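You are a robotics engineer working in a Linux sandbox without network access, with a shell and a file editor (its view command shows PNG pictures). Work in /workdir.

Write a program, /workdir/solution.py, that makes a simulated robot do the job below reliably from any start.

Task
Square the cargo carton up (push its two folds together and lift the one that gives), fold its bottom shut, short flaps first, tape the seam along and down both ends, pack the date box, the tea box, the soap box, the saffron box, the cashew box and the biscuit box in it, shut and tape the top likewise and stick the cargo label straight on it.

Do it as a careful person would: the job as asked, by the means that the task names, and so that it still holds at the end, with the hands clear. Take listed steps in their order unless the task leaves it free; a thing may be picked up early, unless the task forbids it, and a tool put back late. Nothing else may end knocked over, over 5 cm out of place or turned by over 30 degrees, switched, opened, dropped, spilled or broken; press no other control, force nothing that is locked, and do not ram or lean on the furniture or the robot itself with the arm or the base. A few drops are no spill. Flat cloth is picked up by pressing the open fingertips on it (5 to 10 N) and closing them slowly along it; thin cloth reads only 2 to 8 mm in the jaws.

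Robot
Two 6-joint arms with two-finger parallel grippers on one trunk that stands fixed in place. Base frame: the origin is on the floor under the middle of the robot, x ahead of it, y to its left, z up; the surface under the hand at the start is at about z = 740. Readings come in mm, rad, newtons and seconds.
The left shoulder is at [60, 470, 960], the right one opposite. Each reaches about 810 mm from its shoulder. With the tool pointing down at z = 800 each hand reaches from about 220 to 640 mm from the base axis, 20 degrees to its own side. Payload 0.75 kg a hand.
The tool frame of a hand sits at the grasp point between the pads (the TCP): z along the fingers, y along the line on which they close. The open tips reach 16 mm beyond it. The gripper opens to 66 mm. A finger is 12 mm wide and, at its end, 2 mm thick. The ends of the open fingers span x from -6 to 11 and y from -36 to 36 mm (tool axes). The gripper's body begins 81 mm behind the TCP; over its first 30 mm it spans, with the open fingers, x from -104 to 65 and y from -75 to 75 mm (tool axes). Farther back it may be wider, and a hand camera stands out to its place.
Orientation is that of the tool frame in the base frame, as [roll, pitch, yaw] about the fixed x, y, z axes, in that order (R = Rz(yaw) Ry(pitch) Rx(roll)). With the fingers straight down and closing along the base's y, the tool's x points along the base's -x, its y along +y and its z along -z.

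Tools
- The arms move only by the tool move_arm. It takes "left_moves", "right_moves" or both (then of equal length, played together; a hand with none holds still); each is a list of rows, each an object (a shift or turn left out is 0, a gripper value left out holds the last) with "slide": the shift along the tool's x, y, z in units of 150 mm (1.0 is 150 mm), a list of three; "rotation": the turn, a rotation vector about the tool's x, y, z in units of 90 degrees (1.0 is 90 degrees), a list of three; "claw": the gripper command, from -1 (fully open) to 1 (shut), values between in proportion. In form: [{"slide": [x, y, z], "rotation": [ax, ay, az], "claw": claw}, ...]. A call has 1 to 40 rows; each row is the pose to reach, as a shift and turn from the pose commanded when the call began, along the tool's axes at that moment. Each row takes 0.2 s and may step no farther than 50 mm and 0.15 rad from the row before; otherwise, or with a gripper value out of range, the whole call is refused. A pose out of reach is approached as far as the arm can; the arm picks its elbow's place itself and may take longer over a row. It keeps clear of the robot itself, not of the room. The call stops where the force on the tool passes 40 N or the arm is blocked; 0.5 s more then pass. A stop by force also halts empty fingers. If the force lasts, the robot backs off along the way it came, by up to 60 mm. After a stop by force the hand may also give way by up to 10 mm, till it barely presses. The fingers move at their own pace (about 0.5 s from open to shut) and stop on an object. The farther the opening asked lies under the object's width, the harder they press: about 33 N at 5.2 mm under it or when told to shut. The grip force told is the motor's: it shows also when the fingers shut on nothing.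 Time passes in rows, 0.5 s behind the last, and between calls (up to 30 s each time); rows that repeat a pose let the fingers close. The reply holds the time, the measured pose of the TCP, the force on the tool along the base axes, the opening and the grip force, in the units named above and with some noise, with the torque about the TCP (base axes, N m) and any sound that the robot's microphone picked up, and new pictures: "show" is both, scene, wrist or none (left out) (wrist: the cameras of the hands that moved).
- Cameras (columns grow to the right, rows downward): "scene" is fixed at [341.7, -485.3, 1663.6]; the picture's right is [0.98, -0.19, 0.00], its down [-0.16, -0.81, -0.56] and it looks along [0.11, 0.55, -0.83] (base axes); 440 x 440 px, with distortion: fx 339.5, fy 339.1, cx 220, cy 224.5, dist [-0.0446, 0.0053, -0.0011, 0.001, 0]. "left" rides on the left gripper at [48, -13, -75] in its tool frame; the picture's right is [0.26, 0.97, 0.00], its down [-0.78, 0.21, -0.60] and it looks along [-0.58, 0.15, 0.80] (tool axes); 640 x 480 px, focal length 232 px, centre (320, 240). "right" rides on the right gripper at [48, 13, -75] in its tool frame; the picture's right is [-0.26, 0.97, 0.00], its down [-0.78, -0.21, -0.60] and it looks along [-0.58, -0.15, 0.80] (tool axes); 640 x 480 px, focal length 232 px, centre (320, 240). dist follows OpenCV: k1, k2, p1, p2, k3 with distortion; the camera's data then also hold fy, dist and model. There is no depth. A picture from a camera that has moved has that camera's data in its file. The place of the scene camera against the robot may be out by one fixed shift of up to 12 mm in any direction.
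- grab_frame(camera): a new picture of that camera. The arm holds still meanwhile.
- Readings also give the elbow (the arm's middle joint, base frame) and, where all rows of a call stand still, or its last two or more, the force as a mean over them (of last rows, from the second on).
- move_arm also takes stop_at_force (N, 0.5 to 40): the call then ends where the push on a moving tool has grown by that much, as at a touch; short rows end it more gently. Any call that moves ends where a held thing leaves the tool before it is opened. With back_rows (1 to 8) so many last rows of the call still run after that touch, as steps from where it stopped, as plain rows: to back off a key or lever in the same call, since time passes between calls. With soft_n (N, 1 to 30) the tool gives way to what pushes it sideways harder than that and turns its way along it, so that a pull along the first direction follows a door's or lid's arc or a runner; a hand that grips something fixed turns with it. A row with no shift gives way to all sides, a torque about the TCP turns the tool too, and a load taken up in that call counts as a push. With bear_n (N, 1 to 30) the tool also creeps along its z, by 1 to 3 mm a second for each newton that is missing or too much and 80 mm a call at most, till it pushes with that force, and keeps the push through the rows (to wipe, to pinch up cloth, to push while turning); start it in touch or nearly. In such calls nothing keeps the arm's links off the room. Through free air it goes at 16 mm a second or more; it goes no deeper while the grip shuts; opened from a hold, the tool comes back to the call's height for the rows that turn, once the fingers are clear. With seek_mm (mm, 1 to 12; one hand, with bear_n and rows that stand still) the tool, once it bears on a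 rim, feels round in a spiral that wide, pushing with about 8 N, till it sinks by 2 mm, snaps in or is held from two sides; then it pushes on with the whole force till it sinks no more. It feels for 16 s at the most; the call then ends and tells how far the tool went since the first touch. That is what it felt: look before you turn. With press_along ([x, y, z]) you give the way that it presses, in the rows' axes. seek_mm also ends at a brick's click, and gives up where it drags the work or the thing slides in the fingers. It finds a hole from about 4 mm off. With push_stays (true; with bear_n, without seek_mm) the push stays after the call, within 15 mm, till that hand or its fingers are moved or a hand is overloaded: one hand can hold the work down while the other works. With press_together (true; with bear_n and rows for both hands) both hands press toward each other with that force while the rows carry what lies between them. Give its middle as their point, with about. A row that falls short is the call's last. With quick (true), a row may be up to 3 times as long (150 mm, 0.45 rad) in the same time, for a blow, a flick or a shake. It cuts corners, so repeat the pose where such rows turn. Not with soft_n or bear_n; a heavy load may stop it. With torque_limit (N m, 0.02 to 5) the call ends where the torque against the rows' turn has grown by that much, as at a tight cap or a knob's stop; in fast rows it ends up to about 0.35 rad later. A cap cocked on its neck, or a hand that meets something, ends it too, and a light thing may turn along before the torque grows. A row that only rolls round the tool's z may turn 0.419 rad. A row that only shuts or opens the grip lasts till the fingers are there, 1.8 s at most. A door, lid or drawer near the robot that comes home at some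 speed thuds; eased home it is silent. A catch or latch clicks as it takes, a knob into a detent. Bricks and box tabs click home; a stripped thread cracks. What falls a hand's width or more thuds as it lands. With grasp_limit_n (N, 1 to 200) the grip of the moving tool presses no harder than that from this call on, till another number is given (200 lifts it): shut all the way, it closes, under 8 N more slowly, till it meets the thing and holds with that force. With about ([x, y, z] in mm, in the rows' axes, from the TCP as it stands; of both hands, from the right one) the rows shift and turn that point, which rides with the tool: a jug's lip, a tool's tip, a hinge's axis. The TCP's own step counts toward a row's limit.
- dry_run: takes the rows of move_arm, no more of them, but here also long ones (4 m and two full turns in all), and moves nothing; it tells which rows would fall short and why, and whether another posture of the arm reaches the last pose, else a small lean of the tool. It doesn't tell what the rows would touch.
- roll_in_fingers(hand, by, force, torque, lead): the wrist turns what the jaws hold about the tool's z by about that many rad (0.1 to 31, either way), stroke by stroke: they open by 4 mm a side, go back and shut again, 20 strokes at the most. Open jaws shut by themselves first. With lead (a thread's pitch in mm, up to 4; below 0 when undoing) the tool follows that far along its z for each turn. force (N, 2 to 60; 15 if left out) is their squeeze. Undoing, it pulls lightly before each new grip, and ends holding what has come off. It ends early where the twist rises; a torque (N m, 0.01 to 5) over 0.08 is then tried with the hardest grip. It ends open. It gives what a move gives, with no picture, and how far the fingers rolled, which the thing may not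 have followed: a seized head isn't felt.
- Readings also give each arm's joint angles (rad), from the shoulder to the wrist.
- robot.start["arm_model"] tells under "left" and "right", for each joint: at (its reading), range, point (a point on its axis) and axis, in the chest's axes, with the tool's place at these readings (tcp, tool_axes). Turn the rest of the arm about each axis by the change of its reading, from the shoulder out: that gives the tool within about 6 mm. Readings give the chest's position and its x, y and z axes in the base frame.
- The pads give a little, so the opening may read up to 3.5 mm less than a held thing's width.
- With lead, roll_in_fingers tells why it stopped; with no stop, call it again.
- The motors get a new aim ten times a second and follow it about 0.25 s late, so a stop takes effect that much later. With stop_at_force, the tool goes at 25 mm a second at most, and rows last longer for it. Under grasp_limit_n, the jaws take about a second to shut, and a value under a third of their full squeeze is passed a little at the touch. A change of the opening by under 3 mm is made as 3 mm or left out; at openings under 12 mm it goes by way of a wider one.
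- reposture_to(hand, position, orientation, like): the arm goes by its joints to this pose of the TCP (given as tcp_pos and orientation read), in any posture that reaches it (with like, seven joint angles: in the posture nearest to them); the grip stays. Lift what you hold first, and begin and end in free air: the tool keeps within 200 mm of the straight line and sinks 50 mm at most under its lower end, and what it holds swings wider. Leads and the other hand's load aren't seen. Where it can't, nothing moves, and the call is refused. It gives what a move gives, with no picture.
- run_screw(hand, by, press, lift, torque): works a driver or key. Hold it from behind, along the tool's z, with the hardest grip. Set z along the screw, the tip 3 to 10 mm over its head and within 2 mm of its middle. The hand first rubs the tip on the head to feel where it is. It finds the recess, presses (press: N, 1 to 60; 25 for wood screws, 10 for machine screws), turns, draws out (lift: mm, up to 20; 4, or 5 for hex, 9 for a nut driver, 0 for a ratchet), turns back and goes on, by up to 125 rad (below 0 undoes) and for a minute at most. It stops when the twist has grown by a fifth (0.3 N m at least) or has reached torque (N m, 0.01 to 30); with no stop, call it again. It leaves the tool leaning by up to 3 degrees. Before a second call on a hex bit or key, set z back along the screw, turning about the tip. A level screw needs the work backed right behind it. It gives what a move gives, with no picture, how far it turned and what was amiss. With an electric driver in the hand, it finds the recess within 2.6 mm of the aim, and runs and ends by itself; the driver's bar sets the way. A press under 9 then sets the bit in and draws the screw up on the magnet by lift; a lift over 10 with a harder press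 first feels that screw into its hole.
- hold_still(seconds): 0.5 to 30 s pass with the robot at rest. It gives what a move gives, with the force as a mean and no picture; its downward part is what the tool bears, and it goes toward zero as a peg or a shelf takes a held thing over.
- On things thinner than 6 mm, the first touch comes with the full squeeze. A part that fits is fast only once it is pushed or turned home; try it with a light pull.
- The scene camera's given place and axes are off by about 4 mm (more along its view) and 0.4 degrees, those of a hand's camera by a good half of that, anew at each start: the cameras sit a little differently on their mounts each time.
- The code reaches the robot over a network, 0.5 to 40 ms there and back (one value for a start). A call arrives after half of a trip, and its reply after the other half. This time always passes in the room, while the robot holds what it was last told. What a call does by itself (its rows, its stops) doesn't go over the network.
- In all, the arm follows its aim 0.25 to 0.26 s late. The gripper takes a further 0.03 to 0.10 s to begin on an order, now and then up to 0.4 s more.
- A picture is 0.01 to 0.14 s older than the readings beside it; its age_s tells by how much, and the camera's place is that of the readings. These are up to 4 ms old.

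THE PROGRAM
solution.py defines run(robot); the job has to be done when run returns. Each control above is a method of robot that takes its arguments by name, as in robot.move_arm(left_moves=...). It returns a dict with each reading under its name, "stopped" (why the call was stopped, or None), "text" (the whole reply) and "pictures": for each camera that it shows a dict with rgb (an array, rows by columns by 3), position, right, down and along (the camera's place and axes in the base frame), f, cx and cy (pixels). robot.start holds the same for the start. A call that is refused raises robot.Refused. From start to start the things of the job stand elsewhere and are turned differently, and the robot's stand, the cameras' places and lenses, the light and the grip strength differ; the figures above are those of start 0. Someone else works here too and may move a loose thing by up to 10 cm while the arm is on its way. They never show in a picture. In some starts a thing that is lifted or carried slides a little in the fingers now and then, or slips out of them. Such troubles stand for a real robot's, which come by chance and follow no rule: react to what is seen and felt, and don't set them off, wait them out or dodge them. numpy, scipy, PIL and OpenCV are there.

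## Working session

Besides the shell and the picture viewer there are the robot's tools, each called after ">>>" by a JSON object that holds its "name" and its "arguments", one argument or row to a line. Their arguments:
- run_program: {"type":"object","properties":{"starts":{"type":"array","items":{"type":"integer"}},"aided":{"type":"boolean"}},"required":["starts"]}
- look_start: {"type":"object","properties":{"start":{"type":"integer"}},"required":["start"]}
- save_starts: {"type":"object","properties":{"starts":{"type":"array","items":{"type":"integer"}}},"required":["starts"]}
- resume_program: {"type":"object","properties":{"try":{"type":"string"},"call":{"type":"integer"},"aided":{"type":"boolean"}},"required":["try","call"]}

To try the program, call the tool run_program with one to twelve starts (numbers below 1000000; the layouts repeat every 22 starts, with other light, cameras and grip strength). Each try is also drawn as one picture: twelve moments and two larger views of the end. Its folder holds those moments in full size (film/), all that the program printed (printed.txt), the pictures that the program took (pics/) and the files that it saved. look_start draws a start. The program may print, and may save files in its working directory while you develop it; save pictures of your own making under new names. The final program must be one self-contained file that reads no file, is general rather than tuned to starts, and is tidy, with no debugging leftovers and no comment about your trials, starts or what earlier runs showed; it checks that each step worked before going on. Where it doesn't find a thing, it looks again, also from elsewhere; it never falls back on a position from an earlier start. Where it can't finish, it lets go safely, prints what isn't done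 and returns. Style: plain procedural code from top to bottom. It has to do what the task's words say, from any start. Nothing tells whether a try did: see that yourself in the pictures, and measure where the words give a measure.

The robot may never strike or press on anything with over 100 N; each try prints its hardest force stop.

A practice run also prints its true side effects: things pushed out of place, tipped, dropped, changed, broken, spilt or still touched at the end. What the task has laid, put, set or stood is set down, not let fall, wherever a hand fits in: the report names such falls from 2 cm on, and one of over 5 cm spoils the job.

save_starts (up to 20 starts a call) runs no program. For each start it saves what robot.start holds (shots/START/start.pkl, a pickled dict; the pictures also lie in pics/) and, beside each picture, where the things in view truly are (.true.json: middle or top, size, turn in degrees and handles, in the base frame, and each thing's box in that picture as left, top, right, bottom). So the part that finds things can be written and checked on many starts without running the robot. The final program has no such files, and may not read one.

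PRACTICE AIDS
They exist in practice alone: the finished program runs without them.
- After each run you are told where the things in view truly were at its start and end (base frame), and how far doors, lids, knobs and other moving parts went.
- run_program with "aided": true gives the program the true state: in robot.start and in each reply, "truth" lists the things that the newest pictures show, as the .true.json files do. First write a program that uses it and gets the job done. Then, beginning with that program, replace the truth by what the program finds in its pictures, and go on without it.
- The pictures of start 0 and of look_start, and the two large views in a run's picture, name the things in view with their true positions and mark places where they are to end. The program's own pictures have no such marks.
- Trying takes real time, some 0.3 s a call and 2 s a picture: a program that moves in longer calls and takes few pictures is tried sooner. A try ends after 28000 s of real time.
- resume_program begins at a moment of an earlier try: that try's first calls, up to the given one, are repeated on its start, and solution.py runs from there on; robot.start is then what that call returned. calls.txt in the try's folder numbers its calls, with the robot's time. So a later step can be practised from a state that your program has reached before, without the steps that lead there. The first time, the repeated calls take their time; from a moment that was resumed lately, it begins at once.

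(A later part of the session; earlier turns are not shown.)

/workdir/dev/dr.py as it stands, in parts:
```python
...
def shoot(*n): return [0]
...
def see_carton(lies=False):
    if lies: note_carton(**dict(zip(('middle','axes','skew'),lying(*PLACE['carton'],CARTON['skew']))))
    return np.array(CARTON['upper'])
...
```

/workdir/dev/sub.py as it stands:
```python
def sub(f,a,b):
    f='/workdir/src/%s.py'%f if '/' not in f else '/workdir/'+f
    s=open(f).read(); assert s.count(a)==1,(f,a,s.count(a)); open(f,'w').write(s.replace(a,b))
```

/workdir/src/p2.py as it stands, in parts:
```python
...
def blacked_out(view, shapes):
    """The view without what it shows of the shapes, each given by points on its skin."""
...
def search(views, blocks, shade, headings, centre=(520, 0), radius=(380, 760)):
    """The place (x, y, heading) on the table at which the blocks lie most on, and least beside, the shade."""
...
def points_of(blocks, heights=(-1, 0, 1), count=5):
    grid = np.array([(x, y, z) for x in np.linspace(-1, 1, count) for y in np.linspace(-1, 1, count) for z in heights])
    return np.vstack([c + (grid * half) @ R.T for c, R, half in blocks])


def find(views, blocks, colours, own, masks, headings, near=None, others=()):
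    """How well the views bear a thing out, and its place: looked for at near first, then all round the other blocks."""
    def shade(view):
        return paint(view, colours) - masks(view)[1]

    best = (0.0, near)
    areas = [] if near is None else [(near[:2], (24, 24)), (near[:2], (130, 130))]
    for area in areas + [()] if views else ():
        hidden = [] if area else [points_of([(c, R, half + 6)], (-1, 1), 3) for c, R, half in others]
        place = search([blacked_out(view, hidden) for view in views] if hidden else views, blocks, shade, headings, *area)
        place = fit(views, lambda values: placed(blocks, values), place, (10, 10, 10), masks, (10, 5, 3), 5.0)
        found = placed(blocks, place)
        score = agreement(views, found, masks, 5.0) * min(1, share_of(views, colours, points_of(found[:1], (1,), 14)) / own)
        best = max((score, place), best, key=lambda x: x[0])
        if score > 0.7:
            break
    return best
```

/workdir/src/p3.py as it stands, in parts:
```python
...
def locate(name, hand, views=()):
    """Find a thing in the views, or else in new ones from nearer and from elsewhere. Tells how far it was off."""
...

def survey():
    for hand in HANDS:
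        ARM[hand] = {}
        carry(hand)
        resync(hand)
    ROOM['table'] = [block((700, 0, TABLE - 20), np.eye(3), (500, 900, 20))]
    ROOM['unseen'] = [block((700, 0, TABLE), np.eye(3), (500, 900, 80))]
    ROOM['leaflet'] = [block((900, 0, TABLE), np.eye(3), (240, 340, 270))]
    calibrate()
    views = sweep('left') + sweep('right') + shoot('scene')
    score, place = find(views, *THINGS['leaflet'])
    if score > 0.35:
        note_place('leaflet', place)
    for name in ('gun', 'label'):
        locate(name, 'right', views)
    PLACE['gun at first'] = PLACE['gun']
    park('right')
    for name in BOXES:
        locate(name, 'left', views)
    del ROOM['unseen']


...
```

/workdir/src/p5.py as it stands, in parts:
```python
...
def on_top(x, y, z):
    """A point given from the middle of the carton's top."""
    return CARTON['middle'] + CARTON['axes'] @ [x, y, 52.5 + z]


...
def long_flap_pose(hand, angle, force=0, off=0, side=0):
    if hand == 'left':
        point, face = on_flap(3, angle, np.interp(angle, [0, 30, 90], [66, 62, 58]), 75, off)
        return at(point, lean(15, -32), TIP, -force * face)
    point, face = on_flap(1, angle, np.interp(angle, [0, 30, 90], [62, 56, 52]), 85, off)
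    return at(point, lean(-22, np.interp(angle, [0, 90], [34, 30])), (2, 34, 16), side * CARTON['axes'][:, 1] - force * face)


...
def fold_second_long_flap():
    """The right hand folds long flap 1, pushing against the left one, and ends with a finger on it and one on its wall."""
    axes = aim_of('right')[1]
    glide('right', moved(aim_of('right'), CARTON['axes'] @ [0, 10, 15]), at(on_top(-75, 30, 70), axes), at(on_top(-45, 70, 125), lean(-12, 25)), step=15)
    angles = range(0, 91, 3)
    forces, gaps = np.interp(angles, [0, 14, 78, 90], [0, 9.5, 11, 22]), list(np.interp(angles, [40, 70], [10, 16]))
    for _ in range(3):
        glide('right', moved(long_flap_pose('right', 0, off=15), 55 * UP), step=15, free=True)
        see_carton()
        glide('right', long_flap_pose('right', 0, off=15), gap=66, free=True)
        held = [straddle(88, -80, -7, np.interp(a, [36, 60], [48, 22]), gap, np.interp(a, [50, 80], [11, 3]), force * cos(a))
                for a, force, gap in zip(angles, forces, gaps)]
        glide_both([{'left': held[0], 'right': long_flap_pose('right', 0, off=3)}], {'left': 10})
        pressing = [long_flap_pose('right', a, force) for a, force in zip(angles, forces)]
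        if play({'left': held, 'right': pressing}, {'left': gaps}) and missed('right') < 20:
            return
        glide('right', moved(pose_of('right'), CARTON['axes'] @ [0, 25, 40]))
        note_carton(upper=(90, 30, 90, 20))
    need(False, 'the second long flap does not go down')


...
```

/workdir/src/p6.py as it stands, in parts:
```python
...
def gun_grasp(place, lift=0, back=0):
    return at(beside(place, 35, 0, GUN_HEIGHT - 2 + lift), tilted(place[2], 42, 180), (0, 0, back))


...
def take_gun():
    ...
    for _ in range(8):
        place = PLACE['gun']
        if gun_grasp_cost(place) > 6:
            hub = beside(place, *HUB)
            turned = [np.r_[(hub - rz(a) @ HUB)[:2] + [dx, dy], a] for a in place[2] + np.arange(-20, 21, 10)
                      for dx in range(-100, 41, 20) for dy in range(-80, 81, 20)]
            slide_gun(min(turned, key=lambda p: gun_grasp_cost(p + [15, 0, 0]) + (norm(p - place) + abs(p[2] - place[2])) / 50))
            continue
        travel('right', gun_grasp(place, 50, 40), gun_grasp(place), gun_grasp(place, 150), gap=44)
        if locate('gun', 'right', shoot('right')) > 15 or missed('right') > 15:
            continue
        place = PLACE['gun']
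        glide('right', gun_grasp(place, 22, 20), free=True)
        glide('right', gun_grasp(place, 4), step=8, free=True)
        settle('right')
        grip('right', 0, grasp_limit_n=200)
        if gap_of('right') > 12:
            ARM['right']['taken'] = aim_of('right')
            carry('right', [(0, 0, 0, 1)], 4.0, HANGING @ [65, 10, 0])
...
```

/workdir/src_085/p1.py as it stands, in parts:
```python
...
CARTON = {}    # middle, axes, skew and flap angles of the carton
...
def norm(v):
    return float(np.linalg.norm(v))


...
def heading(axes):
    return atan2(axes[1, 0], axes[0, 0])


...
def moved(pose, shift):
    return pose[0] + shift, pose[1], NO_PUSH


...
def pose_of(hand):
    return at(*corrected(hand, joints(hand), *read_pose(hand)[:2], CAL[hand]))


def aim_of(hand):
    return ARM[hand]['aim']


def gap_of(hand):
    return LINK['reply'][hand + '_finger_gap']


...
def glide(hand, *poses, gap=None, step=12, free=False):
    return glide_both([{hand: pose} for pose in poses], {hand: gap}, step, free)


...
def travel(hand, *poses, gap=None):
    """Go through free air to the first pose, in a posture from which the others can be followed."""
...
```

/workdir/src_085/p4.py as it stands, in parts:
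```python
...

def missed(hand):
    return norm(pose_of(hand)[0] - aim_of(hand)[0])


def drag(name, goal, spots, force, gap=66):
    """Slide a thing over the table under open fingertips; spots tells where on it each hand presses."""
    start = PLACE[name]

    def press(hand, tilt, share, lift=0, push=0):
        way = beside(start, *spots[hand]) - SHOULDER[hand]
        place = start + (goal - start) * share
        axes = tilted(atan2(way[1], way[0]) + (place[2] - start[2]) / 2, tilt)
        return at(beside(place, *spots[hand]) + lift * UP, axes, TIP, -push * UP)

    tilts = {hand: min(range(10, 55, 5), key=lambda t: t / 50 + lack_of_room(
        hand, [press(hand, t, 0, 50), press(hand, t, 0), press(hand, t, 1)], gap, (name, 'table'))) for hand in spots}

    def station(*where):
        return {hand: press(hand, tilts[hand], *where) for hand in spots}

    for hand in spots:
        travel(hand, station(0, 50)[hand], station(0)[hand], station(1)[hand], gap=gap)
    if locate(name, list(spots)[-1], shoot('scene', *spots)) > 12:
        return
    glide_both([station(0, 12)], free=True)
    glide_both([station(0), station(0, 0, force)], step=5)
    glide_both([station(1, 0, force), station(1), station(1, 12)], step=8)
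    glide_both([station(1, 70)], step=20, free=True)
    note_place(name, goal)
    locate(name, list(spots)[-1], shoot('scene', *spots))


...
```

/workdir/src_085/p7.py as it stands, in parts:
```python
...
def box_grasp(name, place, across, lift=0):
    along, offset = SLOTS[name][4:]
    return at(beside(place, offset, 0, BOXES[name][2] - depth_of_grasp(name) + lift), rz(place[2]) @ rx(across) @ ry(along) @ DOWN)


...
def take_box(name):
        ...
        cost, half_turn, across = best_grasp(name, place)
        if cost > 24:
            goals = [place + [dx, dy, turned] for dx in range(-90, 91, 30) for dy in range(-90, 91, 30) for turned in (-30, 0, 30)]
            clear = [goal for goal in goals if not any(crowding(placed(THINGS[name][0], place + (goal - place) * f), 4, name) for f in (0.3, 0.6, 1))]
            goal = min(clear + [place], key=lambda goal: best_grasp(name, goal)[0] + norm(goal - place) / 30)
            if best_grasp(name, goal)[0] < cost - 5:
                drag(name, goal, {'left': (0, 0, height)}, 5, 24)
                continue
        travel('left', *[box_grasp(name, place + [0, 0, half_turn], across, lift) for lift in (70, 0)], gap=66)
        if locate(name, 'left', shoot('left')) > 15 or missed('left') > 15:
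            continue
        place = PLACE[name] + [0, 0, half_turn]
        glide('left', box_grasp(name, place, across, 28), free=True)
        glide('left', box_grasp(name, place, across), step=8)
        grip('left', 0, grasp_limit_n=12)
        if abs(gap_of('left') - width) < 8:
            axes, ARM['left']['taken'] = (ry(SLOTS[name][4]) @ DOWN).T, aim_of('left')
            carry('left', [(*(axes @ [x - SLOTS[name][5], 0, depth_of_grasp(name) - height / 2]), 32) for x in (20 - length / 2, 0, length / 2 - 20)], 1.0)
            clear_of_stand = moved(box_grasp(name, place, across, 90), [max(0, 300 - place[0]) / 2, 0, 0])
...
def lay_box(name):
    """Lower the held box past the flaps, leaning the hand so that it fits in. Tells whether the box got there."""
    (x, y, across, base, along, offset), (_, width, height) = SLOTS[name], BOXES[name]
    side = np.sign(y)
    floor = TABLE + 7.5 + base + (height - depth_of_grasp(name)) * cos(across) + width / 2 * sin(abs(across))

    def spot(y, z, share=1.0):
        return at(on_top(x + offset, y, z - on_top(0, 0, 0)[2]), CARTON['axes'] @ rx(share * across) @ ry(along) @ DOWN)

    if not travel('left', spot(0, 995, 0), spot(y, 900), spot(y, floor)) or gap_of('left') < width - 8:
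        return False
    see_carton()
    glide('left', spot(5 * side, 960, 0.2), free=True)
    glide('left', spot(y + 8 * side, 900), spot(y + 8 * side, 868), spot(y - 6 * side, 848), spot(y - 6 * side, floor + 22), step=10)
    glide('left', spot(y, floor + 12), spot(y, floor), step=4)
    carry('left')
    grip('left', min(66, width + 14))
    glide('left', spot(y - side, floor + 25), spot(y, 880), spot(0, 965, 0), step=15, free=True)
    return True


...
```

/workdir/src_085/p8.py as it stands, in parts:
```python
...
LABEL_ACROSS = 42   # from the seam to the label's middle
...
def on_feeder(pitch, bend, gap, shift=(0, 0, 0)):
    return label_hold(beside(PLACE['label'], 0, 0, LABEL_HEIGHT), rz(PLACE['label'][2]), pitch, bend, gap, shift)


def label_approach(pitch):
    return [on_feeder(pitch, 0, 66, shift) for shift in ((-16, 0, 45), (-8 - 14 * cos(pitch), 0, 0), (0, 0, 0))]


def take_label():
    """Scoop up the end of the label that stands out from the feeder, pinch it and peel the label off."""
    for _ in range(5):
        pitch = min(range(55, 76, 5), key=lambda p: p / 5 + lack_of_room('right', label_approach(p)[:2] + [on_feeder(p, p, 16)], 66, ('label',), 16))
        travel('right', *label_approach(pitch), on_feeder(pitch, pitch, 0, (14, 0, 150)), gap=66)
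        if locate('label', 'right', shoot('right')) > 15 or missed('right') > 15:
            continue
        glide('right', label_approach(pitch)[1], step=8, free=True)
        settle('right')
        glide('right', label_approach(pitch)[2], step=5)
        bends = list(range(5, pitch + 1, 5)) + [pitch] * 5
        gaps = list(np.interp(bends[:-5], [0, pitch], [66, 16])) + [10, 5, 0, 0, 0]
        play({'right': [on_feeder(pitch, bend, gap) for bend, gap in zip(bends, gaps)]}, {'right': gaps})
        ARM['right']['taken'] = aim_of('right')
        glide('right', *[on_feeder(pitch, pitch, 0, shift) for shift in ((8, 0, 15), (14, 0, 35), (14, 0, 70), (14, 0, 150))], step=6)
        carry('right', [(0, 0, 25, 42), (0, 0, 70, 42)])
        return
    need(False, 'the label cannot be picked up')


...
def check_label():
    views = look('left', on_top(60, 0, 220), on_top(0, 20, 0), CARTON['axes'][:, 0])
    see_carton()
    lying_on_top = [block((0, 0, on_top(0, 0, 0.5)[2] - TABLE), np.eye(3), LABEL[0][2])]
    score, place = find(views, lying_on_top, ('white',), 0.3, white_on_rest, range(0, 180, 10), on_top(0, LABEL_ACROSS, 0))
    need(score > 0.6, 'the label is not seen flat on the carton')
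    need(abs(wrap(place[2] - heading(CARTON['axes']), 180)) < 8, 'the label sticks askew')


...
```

```bash
cd /workdir; cat dev/b.sh dev/probes.py dev/harness.py; cat dev/x1.py; cat dev/lib.py; cat dev/sub.py; cat dev/s.sh dev/o.sh
```

```text
#!/bin/bash
# usage: b.sh 'SHOW={..};RESUME=(..);STOP=..' [extra files] : builds the dev solution
cd /workdir; o="$1"; shift
{ cat src/p?.py; cat dev/harness.py; echo "SHOW={};RESUME=None;STOP=None;EXP={}"; [ -f dev/probes.py ] && cat dev/probes.py; echo "$o"; for f in "$@"; do cat $f; done; } > solution.py
python3 -m py_compile solution.py
def tr(name): return H['truth'].get(name) if H['n'] - H['fresh'].get(name, -99) < 6 else None
_cal = calibrate
def calibrate():
    _cal(); t = H['truth'].get('cargo carton')
    if t: H['gauge'] = np.r_[np.array(t['centre'][:2]) - PLACE['carton'][:2], 0]; say('gauge', H['gauge'])
_see = see_carton
def see_carton(*a, **k):
    before = CARTON['middle'], heading(CARTON['axes']); r = _see(*a, **k); t = tr('cargo carton'); err = ''
    if t:
        w = [CARTON['middle'] + CARTON['axes'] @ side_of(CARTON['skew'], i)[0] + H['gauge'] - t['centre'] for i in (1, 3)]
        walls = [x['now'] if 'back' not in n else 180 - x['now'] for n, x in H['truth'].items() if n.endswith('wall') and tr(n)]
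        err = 'err %s %.1f true wall %s tilt %s' % (min(w, key=norm), wrap(heading(CARTON['axes']) - t['yaw'], 180), walls[:1], t['tilt'])
    say('see', where().split('/')[-2], CARTON['middle'], '%.0f skew %.0f' % (heading(CARTON['axes']), CARTON['skew']), np.round(r).astype(int), 'moved %.0f' % norm(before[0] - CARTON['middle']), err,
        ' '.join(''.join(w[0] for w in n.split()[2:4]) + '%.0f' % x['now'] for n, x in H['truth'].items() if n.endswith('flap') and tr(n) and abs(x['now']) > 3))
    return r
_locate = locate
def locate(name, *a, **k):
    n0 = H['n']; r = _locate(name, *a, **k); t = H['truth'].get({'gun': 'red tape gun', 'label': 'cargo label', 'carton': 'cargo carton'}.get(name, name + ' box')); err = np.zeros(3)
    if t: err = np.r_[PLACE[name][:2] + H['gauge'][:2] - (t['handles'][0] if name == 'gun' else t['centre'])[:2], wrap(PLACE[name][2] - t['yaw'] - 90 * (name in ('label', 'carton')), 180)]
    if H['n'] > n0 or norm(err) > 7 or 6 < r < np.inf: say('locate', name, PLACE[name], 'off %.0f' % r, 'err', err, 'calls', H['n'] - n0)
    return r
_drag = drag
def drag(name, goal, *a):
    say('drag', name, PLACE[name], goal); _drag(name, goal, *a)
def brief(n):
    t = H['truth'].get(n); return t and '%s %s y%.0f t%.0f (%d ago)' % (n[:12], t['centre'], t['yaw'], t['tilt'], H['n'] - H['fresh'][n])
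_agree = agreement
def agreement(*a):
    H['score'] = _agree(*a); return H['score']
_sg = see_gun
def see_gun():
    r = _sg(); t = tr('red tape gun'); p, R, _ = pose_of('right')
    say('gun', GUN['values'], 'score %.2f gap %.0f' % (H['score'], gap_of('right')), t and (R @ GUN['axes']).T @ (p + R @ (GUN['roller'] - GUN['axes'] @ ROLLER) + H['gauge'] - t['handles'][0])); return r
_roll = roll
def roll(*a, **k):
    r = _roll(*a, **k); x = LINK['reply']['text']
    say('roll', np.array(a[-1]).round().astype(int), r.round().astype(int), 'F', (np.array(LINK['reply']['right_wrist_force']) @ CARTON['axes']).round().astype(int), 'rip' * x.count('rip'), 'SNAP' * ('snap' in x)); return r
_share = share_of
def share_of(views, colours, points):
    r = _share(views, colours, points); H.setdefault('shares', []).append(round(float(r), 2)); return r
_th = tape_holds
def tape_holds():
    H['shares'] = []; r = _th(); say('tape', r, H['shares'][-14:]); return r
_lb = lay_box
def lay_box(n):
    r = _lb(n); shoot('left'); t = H['truth'][n + ' box']
    say('laid', n, r, ((np.array(t['centre']) - H['gauge'] - on_top(0, 0, 0)) @ CARTON['axes']).round(), 'y%.0f t%.0f' % (wrap(t['yaw'] - heading(CARTON['axes']), 180), t['tilt'])); return r
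_sl = see_label
def see_label():
    r = _sl(); say('see_label', r, '%.2f' % H['score'], brief('cargo label')); return r
_cl = check_label
def check_label():
    try: _cl()
    finally:
        t = H['truth']['cargo label']
        say('label', ((np.array(t['centre']) - H['gauge'] - on_top(0, 0, 0)) @ CARTON['axes']).round(), 'y%.1f' % wrap(t['yaw'] - heading(CARTON['axes']) - 90, 180), t['tilt'], t['foot_top_z'], '%.2f' % H['score'])


# ================================================================ DEV HARNESS
import pickle, sys, time, glob, traceback, copy
np.set_printoptions(precision=1, suppress=True, linewidth=220)
H = {'n': 0, 'stage': '', 'truth': {}, 'fresh': {}, 'gauge': np.zeros(3), 'clock': 0}
STD = ('mean force', 'stops so far', 'stopped in row', 'tcp_pos', 'orientation', 'wrist_force', 'moment', 'finger_gap', 'finger_force', 'joint angles', 'elbow', 'joints allow', 'chest', 'clock')
STATE = ('ARM', 'CAL', 'CAST', 'ROOM', 'PLACE', 'CARTON', 'GUN')
SKIP = ('play', 'glide', 'glide_both', 'grip', 'call', 'where', '<listcomp>', '<lambda>', 'run', '<module>', 'wait', 'shoot', 'say', 'wrapped', 'record', 'roll')
def where():
    st = [f for f in traceback.extract_stack()[:-1] if f.filename == traceback.extract_stack()[-1].filename and f.name not in SKIP]
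    return '/'.join(f.name for f in st[-3:]) + (':%d' % st[-1].lineno if st else '')
def say(*a):
    with open('out.txt', 'a') as f: print('%d' % H['n'], *a, file=f)
def dump(e):
    with open('log.pkl', 'ab') as f: pickle.dump(e, f)
def record(name, r, k):
    for t in r.get('truth', []): H['truth'][t['name']] = t; H['fresh'][t['name']] = H['n']
    e = {x: v for x, v in r.items() if x != 'pictures'}
    e['cams'] = {c: dict(p, rgb=cv2.imencode('.png', p['rgb'], [cv2.IMWRITE_PNG_COMPRESSION, 1])[1]) for c, p in r.get('pictures', {}).items()}
    e.update(n=H['n'], call=name, tag=where(), stage=H['stage'], cal=dict(CAL), aim={h: ARM[h].get('aim') for h in ARM}, held={h: ARM[h].get('held') for h in ARM}, carton=copy.deepcopy(CARTON), gun=copy.deepcopy(GUN), place=copy.deepcopy(PLACE), moved=[h for h in HANDS if h + '_moves' in k])
    if 'clock' not in e:
        e.update({x: v for x, v in LINK['reply'].items() if x.startswith(('left_', 'right_', 'clock'))})
    H['clock'] = e['clock']; dump(e)
    extra = [l for l in r.get('text', '').split('\n') if l and not any(s in l for s in STD)] if name != 'grab_frame' and name != 'start' else []
    if extra and not all('rip' in x for x in extra) or r.get('stopped'): say('!!', e['tag'], r.get('stopped'), ' | '.join(extra)[:230])
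class Proxy:
    def __init__(s, robot): s.robot = robot; s.start = robot.start; s.Refused = robot.Refused
    def __getattr__(s, name):
        def call(**k):
            if name == 'move_arm' and 'show' not in k:
                w = where()
                for key, cams in SHOW.items():
                    if key in w or key == H['stage']: k['show'] = cams
            try: r = getattr(s.robot, name)(**k)
            except s.Refused as e:
                say('REFUSED', where(), e); raise
            H['n'] += 1; record(name, r, k); return r
        return call
_need = need
def need(condition, trouble):
    if not condition: say('NEED', where(), trouble)
    _need(condition, trouble)
def snapshot(name):
    dump({'snap': name, 'n': H['n'], 'state': copy.deepcopy({k: globals()[k] for k in STATE}), 'H': copy.deepcopy(H), 'reply': {k: v for k, v in LINK['reply'].items() if k != 'pictures'}})
def entries(path):
    with open(path, 'rb') as f:
        while True:
            try: yield pickle.load(f)
            except EOFError: return
def staged(name, step):
    def wrapped():
        H['stage'] = name; say('==', name, '%.0f s' % H['clock']); snapshot(name); t = time.process_time()
        if name == STOP: raise KeyboardInterrupt
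        try: step()
        except RuntimeError: raise
        except Exception: say(traceback.format_exc()[-700:]); raise
    return wrapped
_run = run
def run(robot):
    STEPS[:] = list(zip('survey square stand shut1 tape1 flip pack slide shut2 tape2 home label'.split(), [s for _, s in STEPS]))
    robot = Proxy(robot); LINK['reply'] = robot.start
    if RESUME:
        e = [e for e in entries(glob.glob('/workdir/runs/%s*/log.pkl' % RESUME[0])[0]) if e.get('snap') == RESUME[1]][-1]
        for k in STATE: globals()[k].update(e['state'][k])
        H.update(e['H']); robot.start = e['reply']; del STEPS[:[n for n, _ in STEPS].index(RESUME[1])]
    else:
        record('start', robot.start, {})
        for k in EXP:
            if norm(np.array(pickle.load(open('/workdir/shots/%d/start.pkl' % k, 'rb'))['right_tcp_pos']) - robot.start['right_tcp_pos']) < 1.5: EXP[k]()
    STEPS[:] = [(n, staged(n, s)) for n, s in STEPS]
    try: _run(robot)
    except KeyboardInterrupt: pass
    say('== end %.0f s, cpu %.0f' % (H['clock'], time.process_time())); snapshot('end')
# emulated slips: open the hand at a random row of the way
def drop_on(hand, path, dice, lo=0.05, hi=1.0):
    k = max(1, int(len(path) * dice.uniform(lo, hi))); n = min(len(path), k + 3)
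    gaps = [None] * k + [66] * (n - k)
    if n > k: play({hand: path[:n]}, {hand: gaps})
    else: play({hand: path[:n]})
    carry(hand); grip(hand, 66); wait(1.5); say('dropped at', k, 'of', len(path), path[k - 1][0]); resync(hand)
def truth_of(n):
    t = H['truth'][n]; return '%s %s y%.0f t%.0f z%s (%d ago)' % (n[:12], t['centre'], t['yaw'], t['tilt'], t['foot_top_z'], H['n'] - H['fresh'][n])
def gun_drop():
    dice = np.random.default_rng(int(abs(H['gauge'][0]) * 1e4))
    take_gun()
    run_ = best_run('right', [roller_pose(*p) for p in [(-165, 25, 78), (-150, -TAIL, 80), (-END, 20, 78), (0, 12, 78), (102, 12, 76), (104, 12, 38), (END, -TAIL, 38), (160, -76, 70)]])[1]
    drop_on('right', route('right', run_[0], 20), dice)
    sweep('right', 1); park('right'); shoot('scene'); say(truth_of('red tape gun'), H['truth']['red tape gun'].get('handles'))
    c = np.array(H['truth']['red tape gun']['centre']); look('right', c + [-60, -40, 280], c); park('right'); see_carton()
def box_drops():
    dice = np.random.default_rng(int(abs(H['gauge'][1]) * 1e4)); park('right')
    for name in BOXES:
        take_box(name); x, y, across, base, along, offset = SLOTS[name]
        spot = lambda y, z, share=1.0: at(on_top(x + offset, y, z - on_top(0, 0, 0)[2]), CARTON['axes'] @ rx(share * across) @ ry(along) @ DOWN)
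        path = route('left', best_run('left', [spot(0, 995, 0), spot(y, 900)])[1][0], 55)
        drop_on('left', path, dice)
        sweep('left', 1); look('left', on_top(0, 0, 260), on_top(0, 0, -100)); shoot('scene'); say(truth_of(name + ' box'))
        t = H['truth'][name + ' box']; ROOM[name] = [block(t['centre'], np.eye(3), (50, 50, t['foot_top_z'][1] - t['centre'][2]))]
_ts, pack = tape_seam, box_drops
def tape_and_drop(): _ts(); gun_drop()
STEPS[4] = ('', tape_and_drop); STEPS[6] = ('', box_drops)
import pickle,glob,json,time,sys,os
for _f in sorted(glob.glob('/workdir/src/p*.py')): exec(compile(open(_f).read(),_f,'exec'))
from PIL import Image, ImageDraw
np.set_printoptions(precision=1,suppress=True,linewidth=200)
def entries(path):
    with open(path,'rb') as f:
        while True:
            try: yield pickle.load(f)
            except EOFError: return
def rundir(r,s=None):
    if r=='-': r=sorted(glob.glob('/workdir/runs/*'))[-1].split('/')[-1][:3]
    return glob.glob('/workdir/runs/%s_start%s'%(r,'*' if s is None else s))[0]
def starts(r): return sorted(int(d.split('start')[1]) for d in glob.glob('/workdir/runs/%s_start*'%rundir(r).split('/')[-1][:3]))
def load(r,s=None): return [e for e in entries(rundir(r,s)+'/log.pkl') if 'snap' not in e]
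def snap(r,s,name):
    e=[e for e in entries(rundir(r,s)+'/log.pkl') if e.get('snap')==name][-1]
    for k,v in e['state'].items(): globals()[k].clear(); globals()[k].update(v)
    LINK['reply']=e['reply']; return e
def views_of(L,cams=None):
    V=[]
    for e in L:
        LINK['reply']=e
        for n,p in e['cams'].items():
            if cams and n not in cams: continue
            rgb=cv2.imdecode(p['rgb'],1); V.append(view_of(n,dict(p,rgb=rgb))); V[-1].update(n=e['n'],rgb=rgb)
    return V
def truths(L):
    T={}
    for e in L: T.update({t['name']:t for t in e.get('truth',[])})
    return T
def draw(v,blocks=(),masks=None):
    im=v['rgb'].copy()
    if masks:
        a,b=masks(v); im=(im*0.5+np.stack([a*127,b*0,b*127],-1)).astype(np.uint8)
    if len(blocks):
        for u in outline_pixels(v,camera(v),blocks,4)[1]:
            if abs(u).max()<3000: cv2.circle(im,(int(u[0]*16),int(u[1]*16)),12,(255,255,0),-1,cv2.LINE_AA,4)
    cv2.putText(im,'%d %s'%(v['n'],v['name']),(5,22),0,0.7,(255,255,255),2); return im
def sheet(ims,cols=3,w=480,out='/workdir/v.png'):
    h=w*3//4; W=Image.new('RGB',(w*cols,h*((len(ims)+cols-1)//cols)))
    for k,i in enumerate(ims):
        i=Image.fromarray(i); i.thumbnail((w,h)) if max(i.size[0]/w,i.size[1]/h)>1 else None; W.paste(i,(k%cols*w,k//cols*h))
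    W.save(out)
def sub(f,a,b):
    f='/workdir/src/%s.py'%f if '/' not in f else '/workdir/'+f
    s=open(f).read(); assert s.count(a)==1,(f,a,s.count(a)); open(f,'w').write(s.replace(a,b))
#!/bin/bash
# s.sh run : unusual lines of all starts
r=${1:--}; [ $r = - ] && r=$(ls /workdir/runs | sort | tail -1 | cut -c1-3)
for d in $(ls -d /workdir/runs/${r}_* | sort -t t -k3 -n); do echo "## $(basename $d)"; grep -E '!!|NEED|REFUSED|locate|tape False|see_label|^[0-9]+ label|Error|drag [^c]|laid.*(False|t[1-9])' $d/out.txt | grep -v "heard: snap$\|locate carton" | sed 's/; the commanded pose is now the measured one//; s/out of reach, approached as far as the arm can/OOR/; s/the held thing left the tool/LEFT/' | cut -c1-${2:-170}; done
#!/bin/bash
# o.sh [run] [width] : out.txt of all starts of the last run
r=${1:--}; [ $r = - ] && r=$(ls /workdir/runs | sort | tail -1 | cut -c1-3)
for d in /workdir/runs/${r}_*; do echo "## $(basename $d)"; grep -v "${3:-^$}" $d/out.txt | cut -c1-${2:-200}; done
```

```bash
cd /workdir; cat dev/dr.py dev/drstubs.py; cat dev/t15.py; cat dev/v.py; ls runs | tail -40; nproc; free -g
```

```text
# kinematic dry run: python3 dev/dr.py layouts [-v stage]
import sys,traceback; exec(open('/workdir/dev/lib.py').read())
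LAY=pickle.load(open('/workdir/dev/layouts.pkl','rb')); V=sys.argv[sys.argv.index('-v')+1].split(',') if '-v' in sys.argv else []
CAL0={k:v*0 for k,v in CAL.items()}; D={}
def motor_pose(hand,q,pose): ARM[hand].update(q=q,aim=pose[:3],asked=q); return forward(hand,q)
def anchor(hand): pass
def gap_of(h): return max(D['gap'][h],D.get('held',2))
def setr():
    for h in HANDS:
        p,R,_=forward(h,ARM[h]['q']); LINK['reply'].update({h+'_tcp_pos':p,h+'_orientation':Rotation.from_matrix(R).as_euler('xyz'),h+'_joint angles':np.radians(np.insert(ARM[h]['q'],2,0))})
def play(paths,gaps=None,free=False,**o):
    n=len(next(iter(paths.values()))); gaps={h:g if isinstance(g,list) else [g]*n for h,g in {**dict.fromkeys(paths),**(gaps or {})}.items()}
    runs={h:follow(h,ARM[h]['q'],p) for h,p in paths.items()}; st=[f for f in traceback.extract_stack() if '/src/' in f.filename and f.name not in('glide','glide_both','grip')]
    tag='/'.join(f.name for f in st[-2:])+':%d'%st[-1].lineno
    need(all(r is not None for r in runs.values()),'out of reach %s %s'%(tag,[h for h in runs if runs[h] is None])); W={}
    for i in range(n):
        for h in paths:
            if np.abs(runs[h][i]-ARM[h]['q']).max()>26: W[h[0]+' jump']=min(W.get(h[0]+' jump',0),-np.abs(runs[h][i]-ARM[h]['q']).max())
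            ARM[h].update(q=runs[h][i],aim=paths[h][i][:3])
            if gaps[h][i] is not None: D['gap'][h]=gaps[h][i]
        B={h:balls_of(h,ARM[h]['q'],D['gap'][h]) for h in HANDS}
        def put(k,v,lim):
            if v<lim: W[k]=min(W.get(k,99),v)
        put('arms',(np.linalg.norm(B['left'][0][:,None]-B['right'][0],axis=2)-B['left'][1][:,None]-B['right'][1]).min(),8)
        for h in paths:
            P,r=B[h]; body=np.r_[0:11,len(r)-8:len(r)]; put(h[0]+' beam',(distances(P,BEAM)-r).min(),13)
            if len(paths[h][i])<4: put(h[0]+' strain',-strain(runs[h][i][None]),-4)
            for k,bl in ROOM.items():
                d=distances(P,bl)-r
                if k!='carton' or 'open_tube' not in tag: put(h[0]+' '+k,(d[body] if k in('carton','table',D.get('target')) and len(paths[h][i])<4 else d).min(),6)
    D['rows']+=n+3; setr(); W={k:v for k,v in W.items() if 'unseen' not in k and not ('carton' in k and len(paths[list(paths)[0]][0])<4 and any(x in tag for x in ('flaps','lay_box','turn_over','slide_c'))) and not (k=='r gun' and 'take_gun' in tag)}
    if W: D['warn'].setdefault(tag,{}).update({k:min(v,D['warn'].get(tag,{}).get(k,99)) for k,v in W.items()})
    if D['stage'] in V: print('  ',tag,n,*['%s %s %s'%(h[0],aim_of(h)[0].round(),ARM[h]['q'].round().astype(int)) for h in paths],{k:round(v) for k,v in W.items()})
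    return True
def wait(t): D['rows']+=5*t
def shoot(*n): return [0]
def calibrate():
    for h in HANDS[::-1]: park(h)
    note_place('carton',D['lay']['flat'])
def find(views,blocks,*a):
    n=[k for k in THINGS if THINGS[k][0] is blocks][0]; return 0.9,np.array(PLACE.get(n,D['lay'].get(n)),float)
def see_carton(lies=False):
    if lies: note_carton(**dict(zip(('middle','axes','skew'),lying(*PLACE['carton'],CARTON['skew']))))
    return np.array(CARTON['upper'])
def agreement(*a): return 0.9
exec(open('/workdir/dev/drstubs.py').read())
for s in (range(20) if sys.argv[1]=='all' else eval('['+sys.argv[1]+']')):
    for g in (ARM,ROOM,PLACE,CARTON,GUN): g.clear()
    st=pickle.load(open('/workdir/shots/%d/start.pkl'%s,'rb')); LINK['reply']=dict(st,stopped=None,text=''); D.update(lay=LAY[s],gap={h:66 for h in HANDS},rows=0,warn={},info=[]); t0=time.time()
    try:
        for name,(_,step) in zip('survey square stand shut1 tape1 flip pack slide shut2 tape2 home label'.split(),STEPS):
            D['stage']=name; step()
            if '-to' in sys.argv and name==sys.argv[sys.argv.index('-to')+1]: break
    except RuntimeError as e: D['info'].append('FAIL %s: %s'%(D['stage'],e))
    print(s,'%ds cpu %d'%(D['rows']/5,time.time()-t0),*D['info'],'|','; '.join('%s %s'%(t.split('/')[-1] if 'travel' not in t else t,','.join('%s %d'%x for x in w.items())) for t,w in D['warn'].items()))
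_drag=drag
def drag(name,goal,*a):
    D['info'].append('drag %s %s->%s'%(name,PLACE[name].round(),goal.round())); D['target']=name; _drag(name,goal,*a)
_mr=make_room
def make_room():
    _mr(); D['info'].append('cost %.0f'%squaring_cost(PLACE['carton']))
def see_gun():
    own=HANGING; handle=own@[-38,0,6]; GUN.update(roller=handle+own@ROLLER,axes=own)
    carry('right', [(*(handle + own @ ball[:3]), ball[3]) for ball in GUN_BALLS], 4.0, handle + own @ [100, 10, 0], GUN['roller']); return True
_th=tape_holds
def share_of(*a): return 1
def view_of(*a): return 0
_tg=take_gun
def take_gun(): D['target']='gun'; D['held']=20; _tg()
_pg=put_gun_down
def put_gun_down(): _pg(); D['held']=2
_tb=take_box
def take_box(n):
    D['target']=n; D['held']=BOXES[n][1]; c=best_grasp(n,PLACE[n])
    if c[0]>12: D['info'].append('%s %.0f/%d'%(n,c[0],c[2]))
    _tb(n)
_lb=lay_box
def lay_box(n): r=_lb(n); D['held']=2; return r
_tl=take_label
def take_label(): D['target']='label'; _tl()
_fp=free_place
def free_place(*a):
    r=_fp(*a)
    if norm(r-a)>0: D['info'].append('free %s'%(r-a)[:2])
    return r
def fit(views,model,guess,*a): return np.array(guess,float)
def check_label(): look('left', on_top(60, 0, 220), on_top(0, 20, 0), CARTON['axes'][:, 0])
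_look=look
def look(*a):
    r=_look(*a)
    if not r: D['info'].append('no look %s %s'%(D['stage'],a[0]))
    return r
import sys; exec(open('/workdir/dev/lib.py').read())
r=sys.argv[1]
for s in map(int,sys.argv[2].split(',')):
    L=load(r,s); e=[e for e in L if e['n']==47][0]; CAL.update(e['cal']); ROOM.clear(); note_place('carton',e['place']['carton'])
    n1=[e['n'] for e in L if e['tag'].split(':')[0].endswith('survey') and 'scene' in e['cams']][0]
    V=views_of([e for e in L if n1-8<=e['n']<=n1 and e['call']=='grab_frame'])
    T=truths([e for e in L if e['n']<=n1]); o=[]
    for name in ['leaflet','gun','label']+list(BOXES):
        sc,pl=find(V,*THINGS[name],None,[b for k in ROOM if name!='leaflet' for b in ROOM[k]]); t=T.get({'gun': 'red tape gun', 'label': 'cargo label'}.get(name, name + ' box'))
        note_place(name,pl); o.append('%s %.2f %s'%(name,sc,t and '%.0f'%norm(pl[:2]-(t['handles'][0] if name == 'gun' else t['centre'])[:2])))
    print(s,*o)
# v.py run start n0 n1 : per-call table
import sys; exec(open('/workdir/dev/lib.py').read())
r,s=sys.argv[1],sys.argv[2]; L=load(r,s); n0,n1=int(sys.argv[3]),int(sys.argv[4]); old={}
f=lambda v:'(%s)'%' '.join('%.0f'%x for x in v)
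for e in L:
    if not n0<=e['n']<=n1: continue
    CAL.update(e['cal']); LINK['reply']=e; o=[]
    for h in e['moved']:
        o.append('%s%s F%s g%.0f'%(h[0].upper(),f(pose_of(h)[0]-NEXT[h][0]) if (NEXT:=next((x['aim'] for x in L if x['n']==e['n']),None)) and NEXT.get(h) else '',f(e[h+'_wrist_force']),e[h+'_finger_gap']))
    for t in e.get('truth',[]):
        n=t['name']; k=None
        if n=='cargo carton': k,v='C','%s y%.0f t%.0f'%(f(t['centre']),t['yaw'],t['tilt'])
        elif n.endswith('wall'): k,v='w','%.0f'%(t['now'] if 'back' not in n else 180-t['now'])
        elif n.endswith('flap'): k,v=''.join(w[0] for w in n.split()[2:4]),'%.0f'%t['now']
        elif len(sys.argv)>5 and any(x in n for x in sys.argv[5].split(',')): k,v=n[:9],'%s y%.0f t%.0f'%(f(t.get('centre',t.get('top'))),t['yaw'],t.get('tilt',0))
        if k and old.get(k,'0')!=v.replace('-0','0'): o.append(k+'='+v); old[k]=v.replace('-0','0')
    if o: print(e['n'],e['tag'].split('/')[-1],*o)
081_start2
081_start3
081_start5
081_start7
082_start1
082_start3
082_start8
083_start0
083_start1
083_start18
083_start3
083_start8
084_start0
084_start14
084_start18
084_start3
084_start8
085_start1
085_start14
085_start2
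085_start3
085_start4
085_start5
085_start8
085_start9
086_start10
086_start11
086_start12
086_start13
086_start15
086_start16
086_start17
086_start19
086_start2
086_start5
086_start6
086_start7
087_start12
087_start19
087_start7
2
               total        used        free      shared  buff/cache   available
Mem:               3           0           3           0           0           3
Swap:              0           0           0
```

```bash
cd /workdir; cat > /tmp/e1.py <<'EOF'
exec(open('/workdir/dev/sub.py').read())
sub('p5',"np.interp(angle, [0, 30, 90], [62, 56, 52]), 85, off)","np.interp(angle, [0, 30, 50, 90], [62, 48, 45, 52]), 85, off)")
sub('p5',"[0, 9.5, 11, 22]","[0, 10, 12, 22]")
sub('p2','''    areas = [] if near is None else [(near[:2], (24, 24)), (near[:2], (130, 130))]
    for area in areas + [()] if views else ():
        hidden = [] if area else [points_of([(c, R, half + 6)], (-1, 1), 3) for c, R, half in others]
        place = search([blacked_out(view, hidden) for view in views] if hidden else views, blocks, shade, headings, *area)
''','''    areas = [] if near is None else [(near[2] + np.arange(-30, 31, 6), near[:2], (radius, radius)) for radius in (24, 130)]
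    for area in areas + [(headings,)] if views else ():
        hidden = [] if area[1:] else [points_of([(c, R, half + 6)], (-1, 1), 3) for c, R, half in others]
        place = search([blacked_out(view, hidden) for view in views] if hidden else views, blocks, shade, *area)
''')
sub('p8',"range(0, 180, 10), on_top(0, LABEL_ACROSS, 0))","range(0, 180, 10),\n                        np.r_[on_top(0, LABEL_ACROSS, 0)[:2], heading(CARTON['axes'])])")
sub('p3','''def survey():''','''def come_over(name, paths, gap):
    """Bring the hands to the starts of their paths and look again. Tells whether the thing still lies where it was."""
    for hand, path in paths.items():
        travel(hand, *path, gap=gap)
    hover = aim_of(hand)
    if locate(name, hand, shoot('scene', *paths)) > 13:
        return False
    if aim_of(hand) is not hover:
        travel(hand, *path, gap=gap)
    return missed(hand) < 15


def survey():''')
sub('p4','''def missed(hand):
    return norm(pose_of(hand)[0] - aim_of(hand)[0])


''','')
sub('p1','''def gap_of(hand):''','''def missed(hand):
    return norm(pose_of(hand)[0] - aim_of(hand)[0])


def gap_of(hand):''')
sub('p4','''    for hand in spots:
        travel(hand, station(0, 50)[hand], station(0)[hand], station(1)[hand], gap=gap)
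    if locate(name, list(spots)[-1], shoot('scene', *spots)) > 12:
        return
''','''    if not come_over(name, {hand: [station(0, 50)[hand], station(0)[hand], station(1)[hand]] for hand in spots}, gap):
        return
''')
sub('p6','''        travel('right', gun_grasp(place, 50, 40), gun_grasp(place), gun_grasp(place, 150), gap=44)
        if locate('gun', 'right', shoot('right')) > 15 or missed('right') > 15:
''','''        if not come_over('gun', {'right': [gun_grasp(place, 50, 40), gun_grasp(place), gun_grasp(place, 150)]}, 44):
''')
sub('p6',"    locate('gun', 'right', shoot('right'))\n","    locate('gun', 'right', shoot('scene', 'right'))\n")
sub('p7','''        travel('left', *[box_grasp(name, place + [0, 0, half_turn], across, lift) for lift in (70, 0)], gap=66)
        if locate(name, 'left', shoot('left')) > 15 or missed('left') > 15:
''','''        if not come_over(name, {'left': [box_grasp(name, place + [0, 0, half_turn], across, lift) for lift in (70, 0)]}, 66):
''')
sub('p8','''        travel('right', *label_approach(pitch), on_feeder(pitch, pitch, 0, (14, 0, 150)), gap=66)
        if locate('label', 'right', shoot('right')) > 15 or missed('right') > 15:
''','''        if not come_over('label', {'right': label_approach(pitch) + [on_feeder(pitch, pitch, 0, (14, 0, 150))]}, 66):
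''')
sub('p7','''    if not travel('left', spot(0, 995, 0), spot(y, 900), spot(y, floor)) or gap_of('left') < width - 8:
        return False
    see_carton()
    glide('left', spot(5 * side, 960, 0.2), free=True)
''','''    if not travel('left', moved(spot(0, 995, 0), (215 - x) * CARTON['axes'][:, 0]), spot(0, 995, 0), spot(y, 900), spot(y, floor)):
        return False
    see_carton()
    if not glide('left', spot(0, 995, 0), spot(5 * side, 960, 0.2), step=20, free=True) or gap_of('left') < width - 8:
        return False
''')
EOF
python3 /tmp/e1.py; sed -i 's/^def shoot(\*n): return \[0\]/def shoot(*n): return [0]/' dev/dr.py; time python3 dev/dr.py 0,3,5,12,16,19 2>&1 | cut -c1-400
```

```text
0 895s cpu 13 drag carton [427. 107.  17.]->[460.  90.  12.] cost 4 drag gun [ 741. -480.   92.]->[ 617. -463.   72.] soap 15/-20 drag gun [ 617. -463.   72.]->[ 741. -480.   92.] | slide_carton:63 r strain -5; slide_carton:64 r strain -5; stick_label:76 arms 3; stick_label:86 l carton -9
3 876s cpu 14 drag carton [370. 135.   0.]->[480. 150.   0.] cost 0 | take_box:109 l beam 8; take_box:110 l beam 8; take_box:115 l beam -2; slide_carton:63 r strain -5; slide_carton:64 r strain -5; take_label:28 r beam -6; take_label:30 r beam -3; take_label:33 r beam 5; stick_label:76 arms 3; stick_label:86 l carton -9
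5 914s cpu 18 drag carton [391. 111.  11.]->[460. 130.  12.] cost 3 drag gun [ 712. -451.   82.]->[ 628. -446.   62.] drag gun [ 628. -446.   62.]->[ 712. -451.   82.] | slide_carton:63 r strain -5; slide_carton:64 r strain -5; stick_label:76 arms 3; stick_label:86 l carton -9
12 872s cpu 14 drag carton [376.  77.  14.]->[480.  90.   0.] cost 2 | take_gun:56 r strain -4; take_gun:58 r strain -4; put_gun_down:83 r strain -4; put_gun_down:84 r strain -4; slide_carton:63 r strain -5; slide_carton:64 r strain -5; stick_label:76 arms 3; stick_label:86 l carton -9
16 874s cpu 13 drag carton [379.  94.  28.]->[520.  70. -12.] cost 0 | slide_carton:63 r strain -5; slide_carton:64 r strain -5; stick_label:76 arms 3; stick_label:86 l carton -9
19 898s cpu 16 drag carton [431.  49.   4.]->[480.  50.  12.] cost 0 drag gun [ 639. -545.   80.]->[ 615. -539.   60.] drag gun [ 615. -539.   60.]->[ 639. -545.   80.] | slide_carton:63 r strain -5; slide_carton:64 r strain -5; stick_label:76 arms 3; stick_label:86 l carton -9
real	1m32.599s
user	1m32.487s
sys	0m0.156s
```

```bash
cd /workdir; dev/b.sh "SHOW={}"
```

```text
(no output)
```

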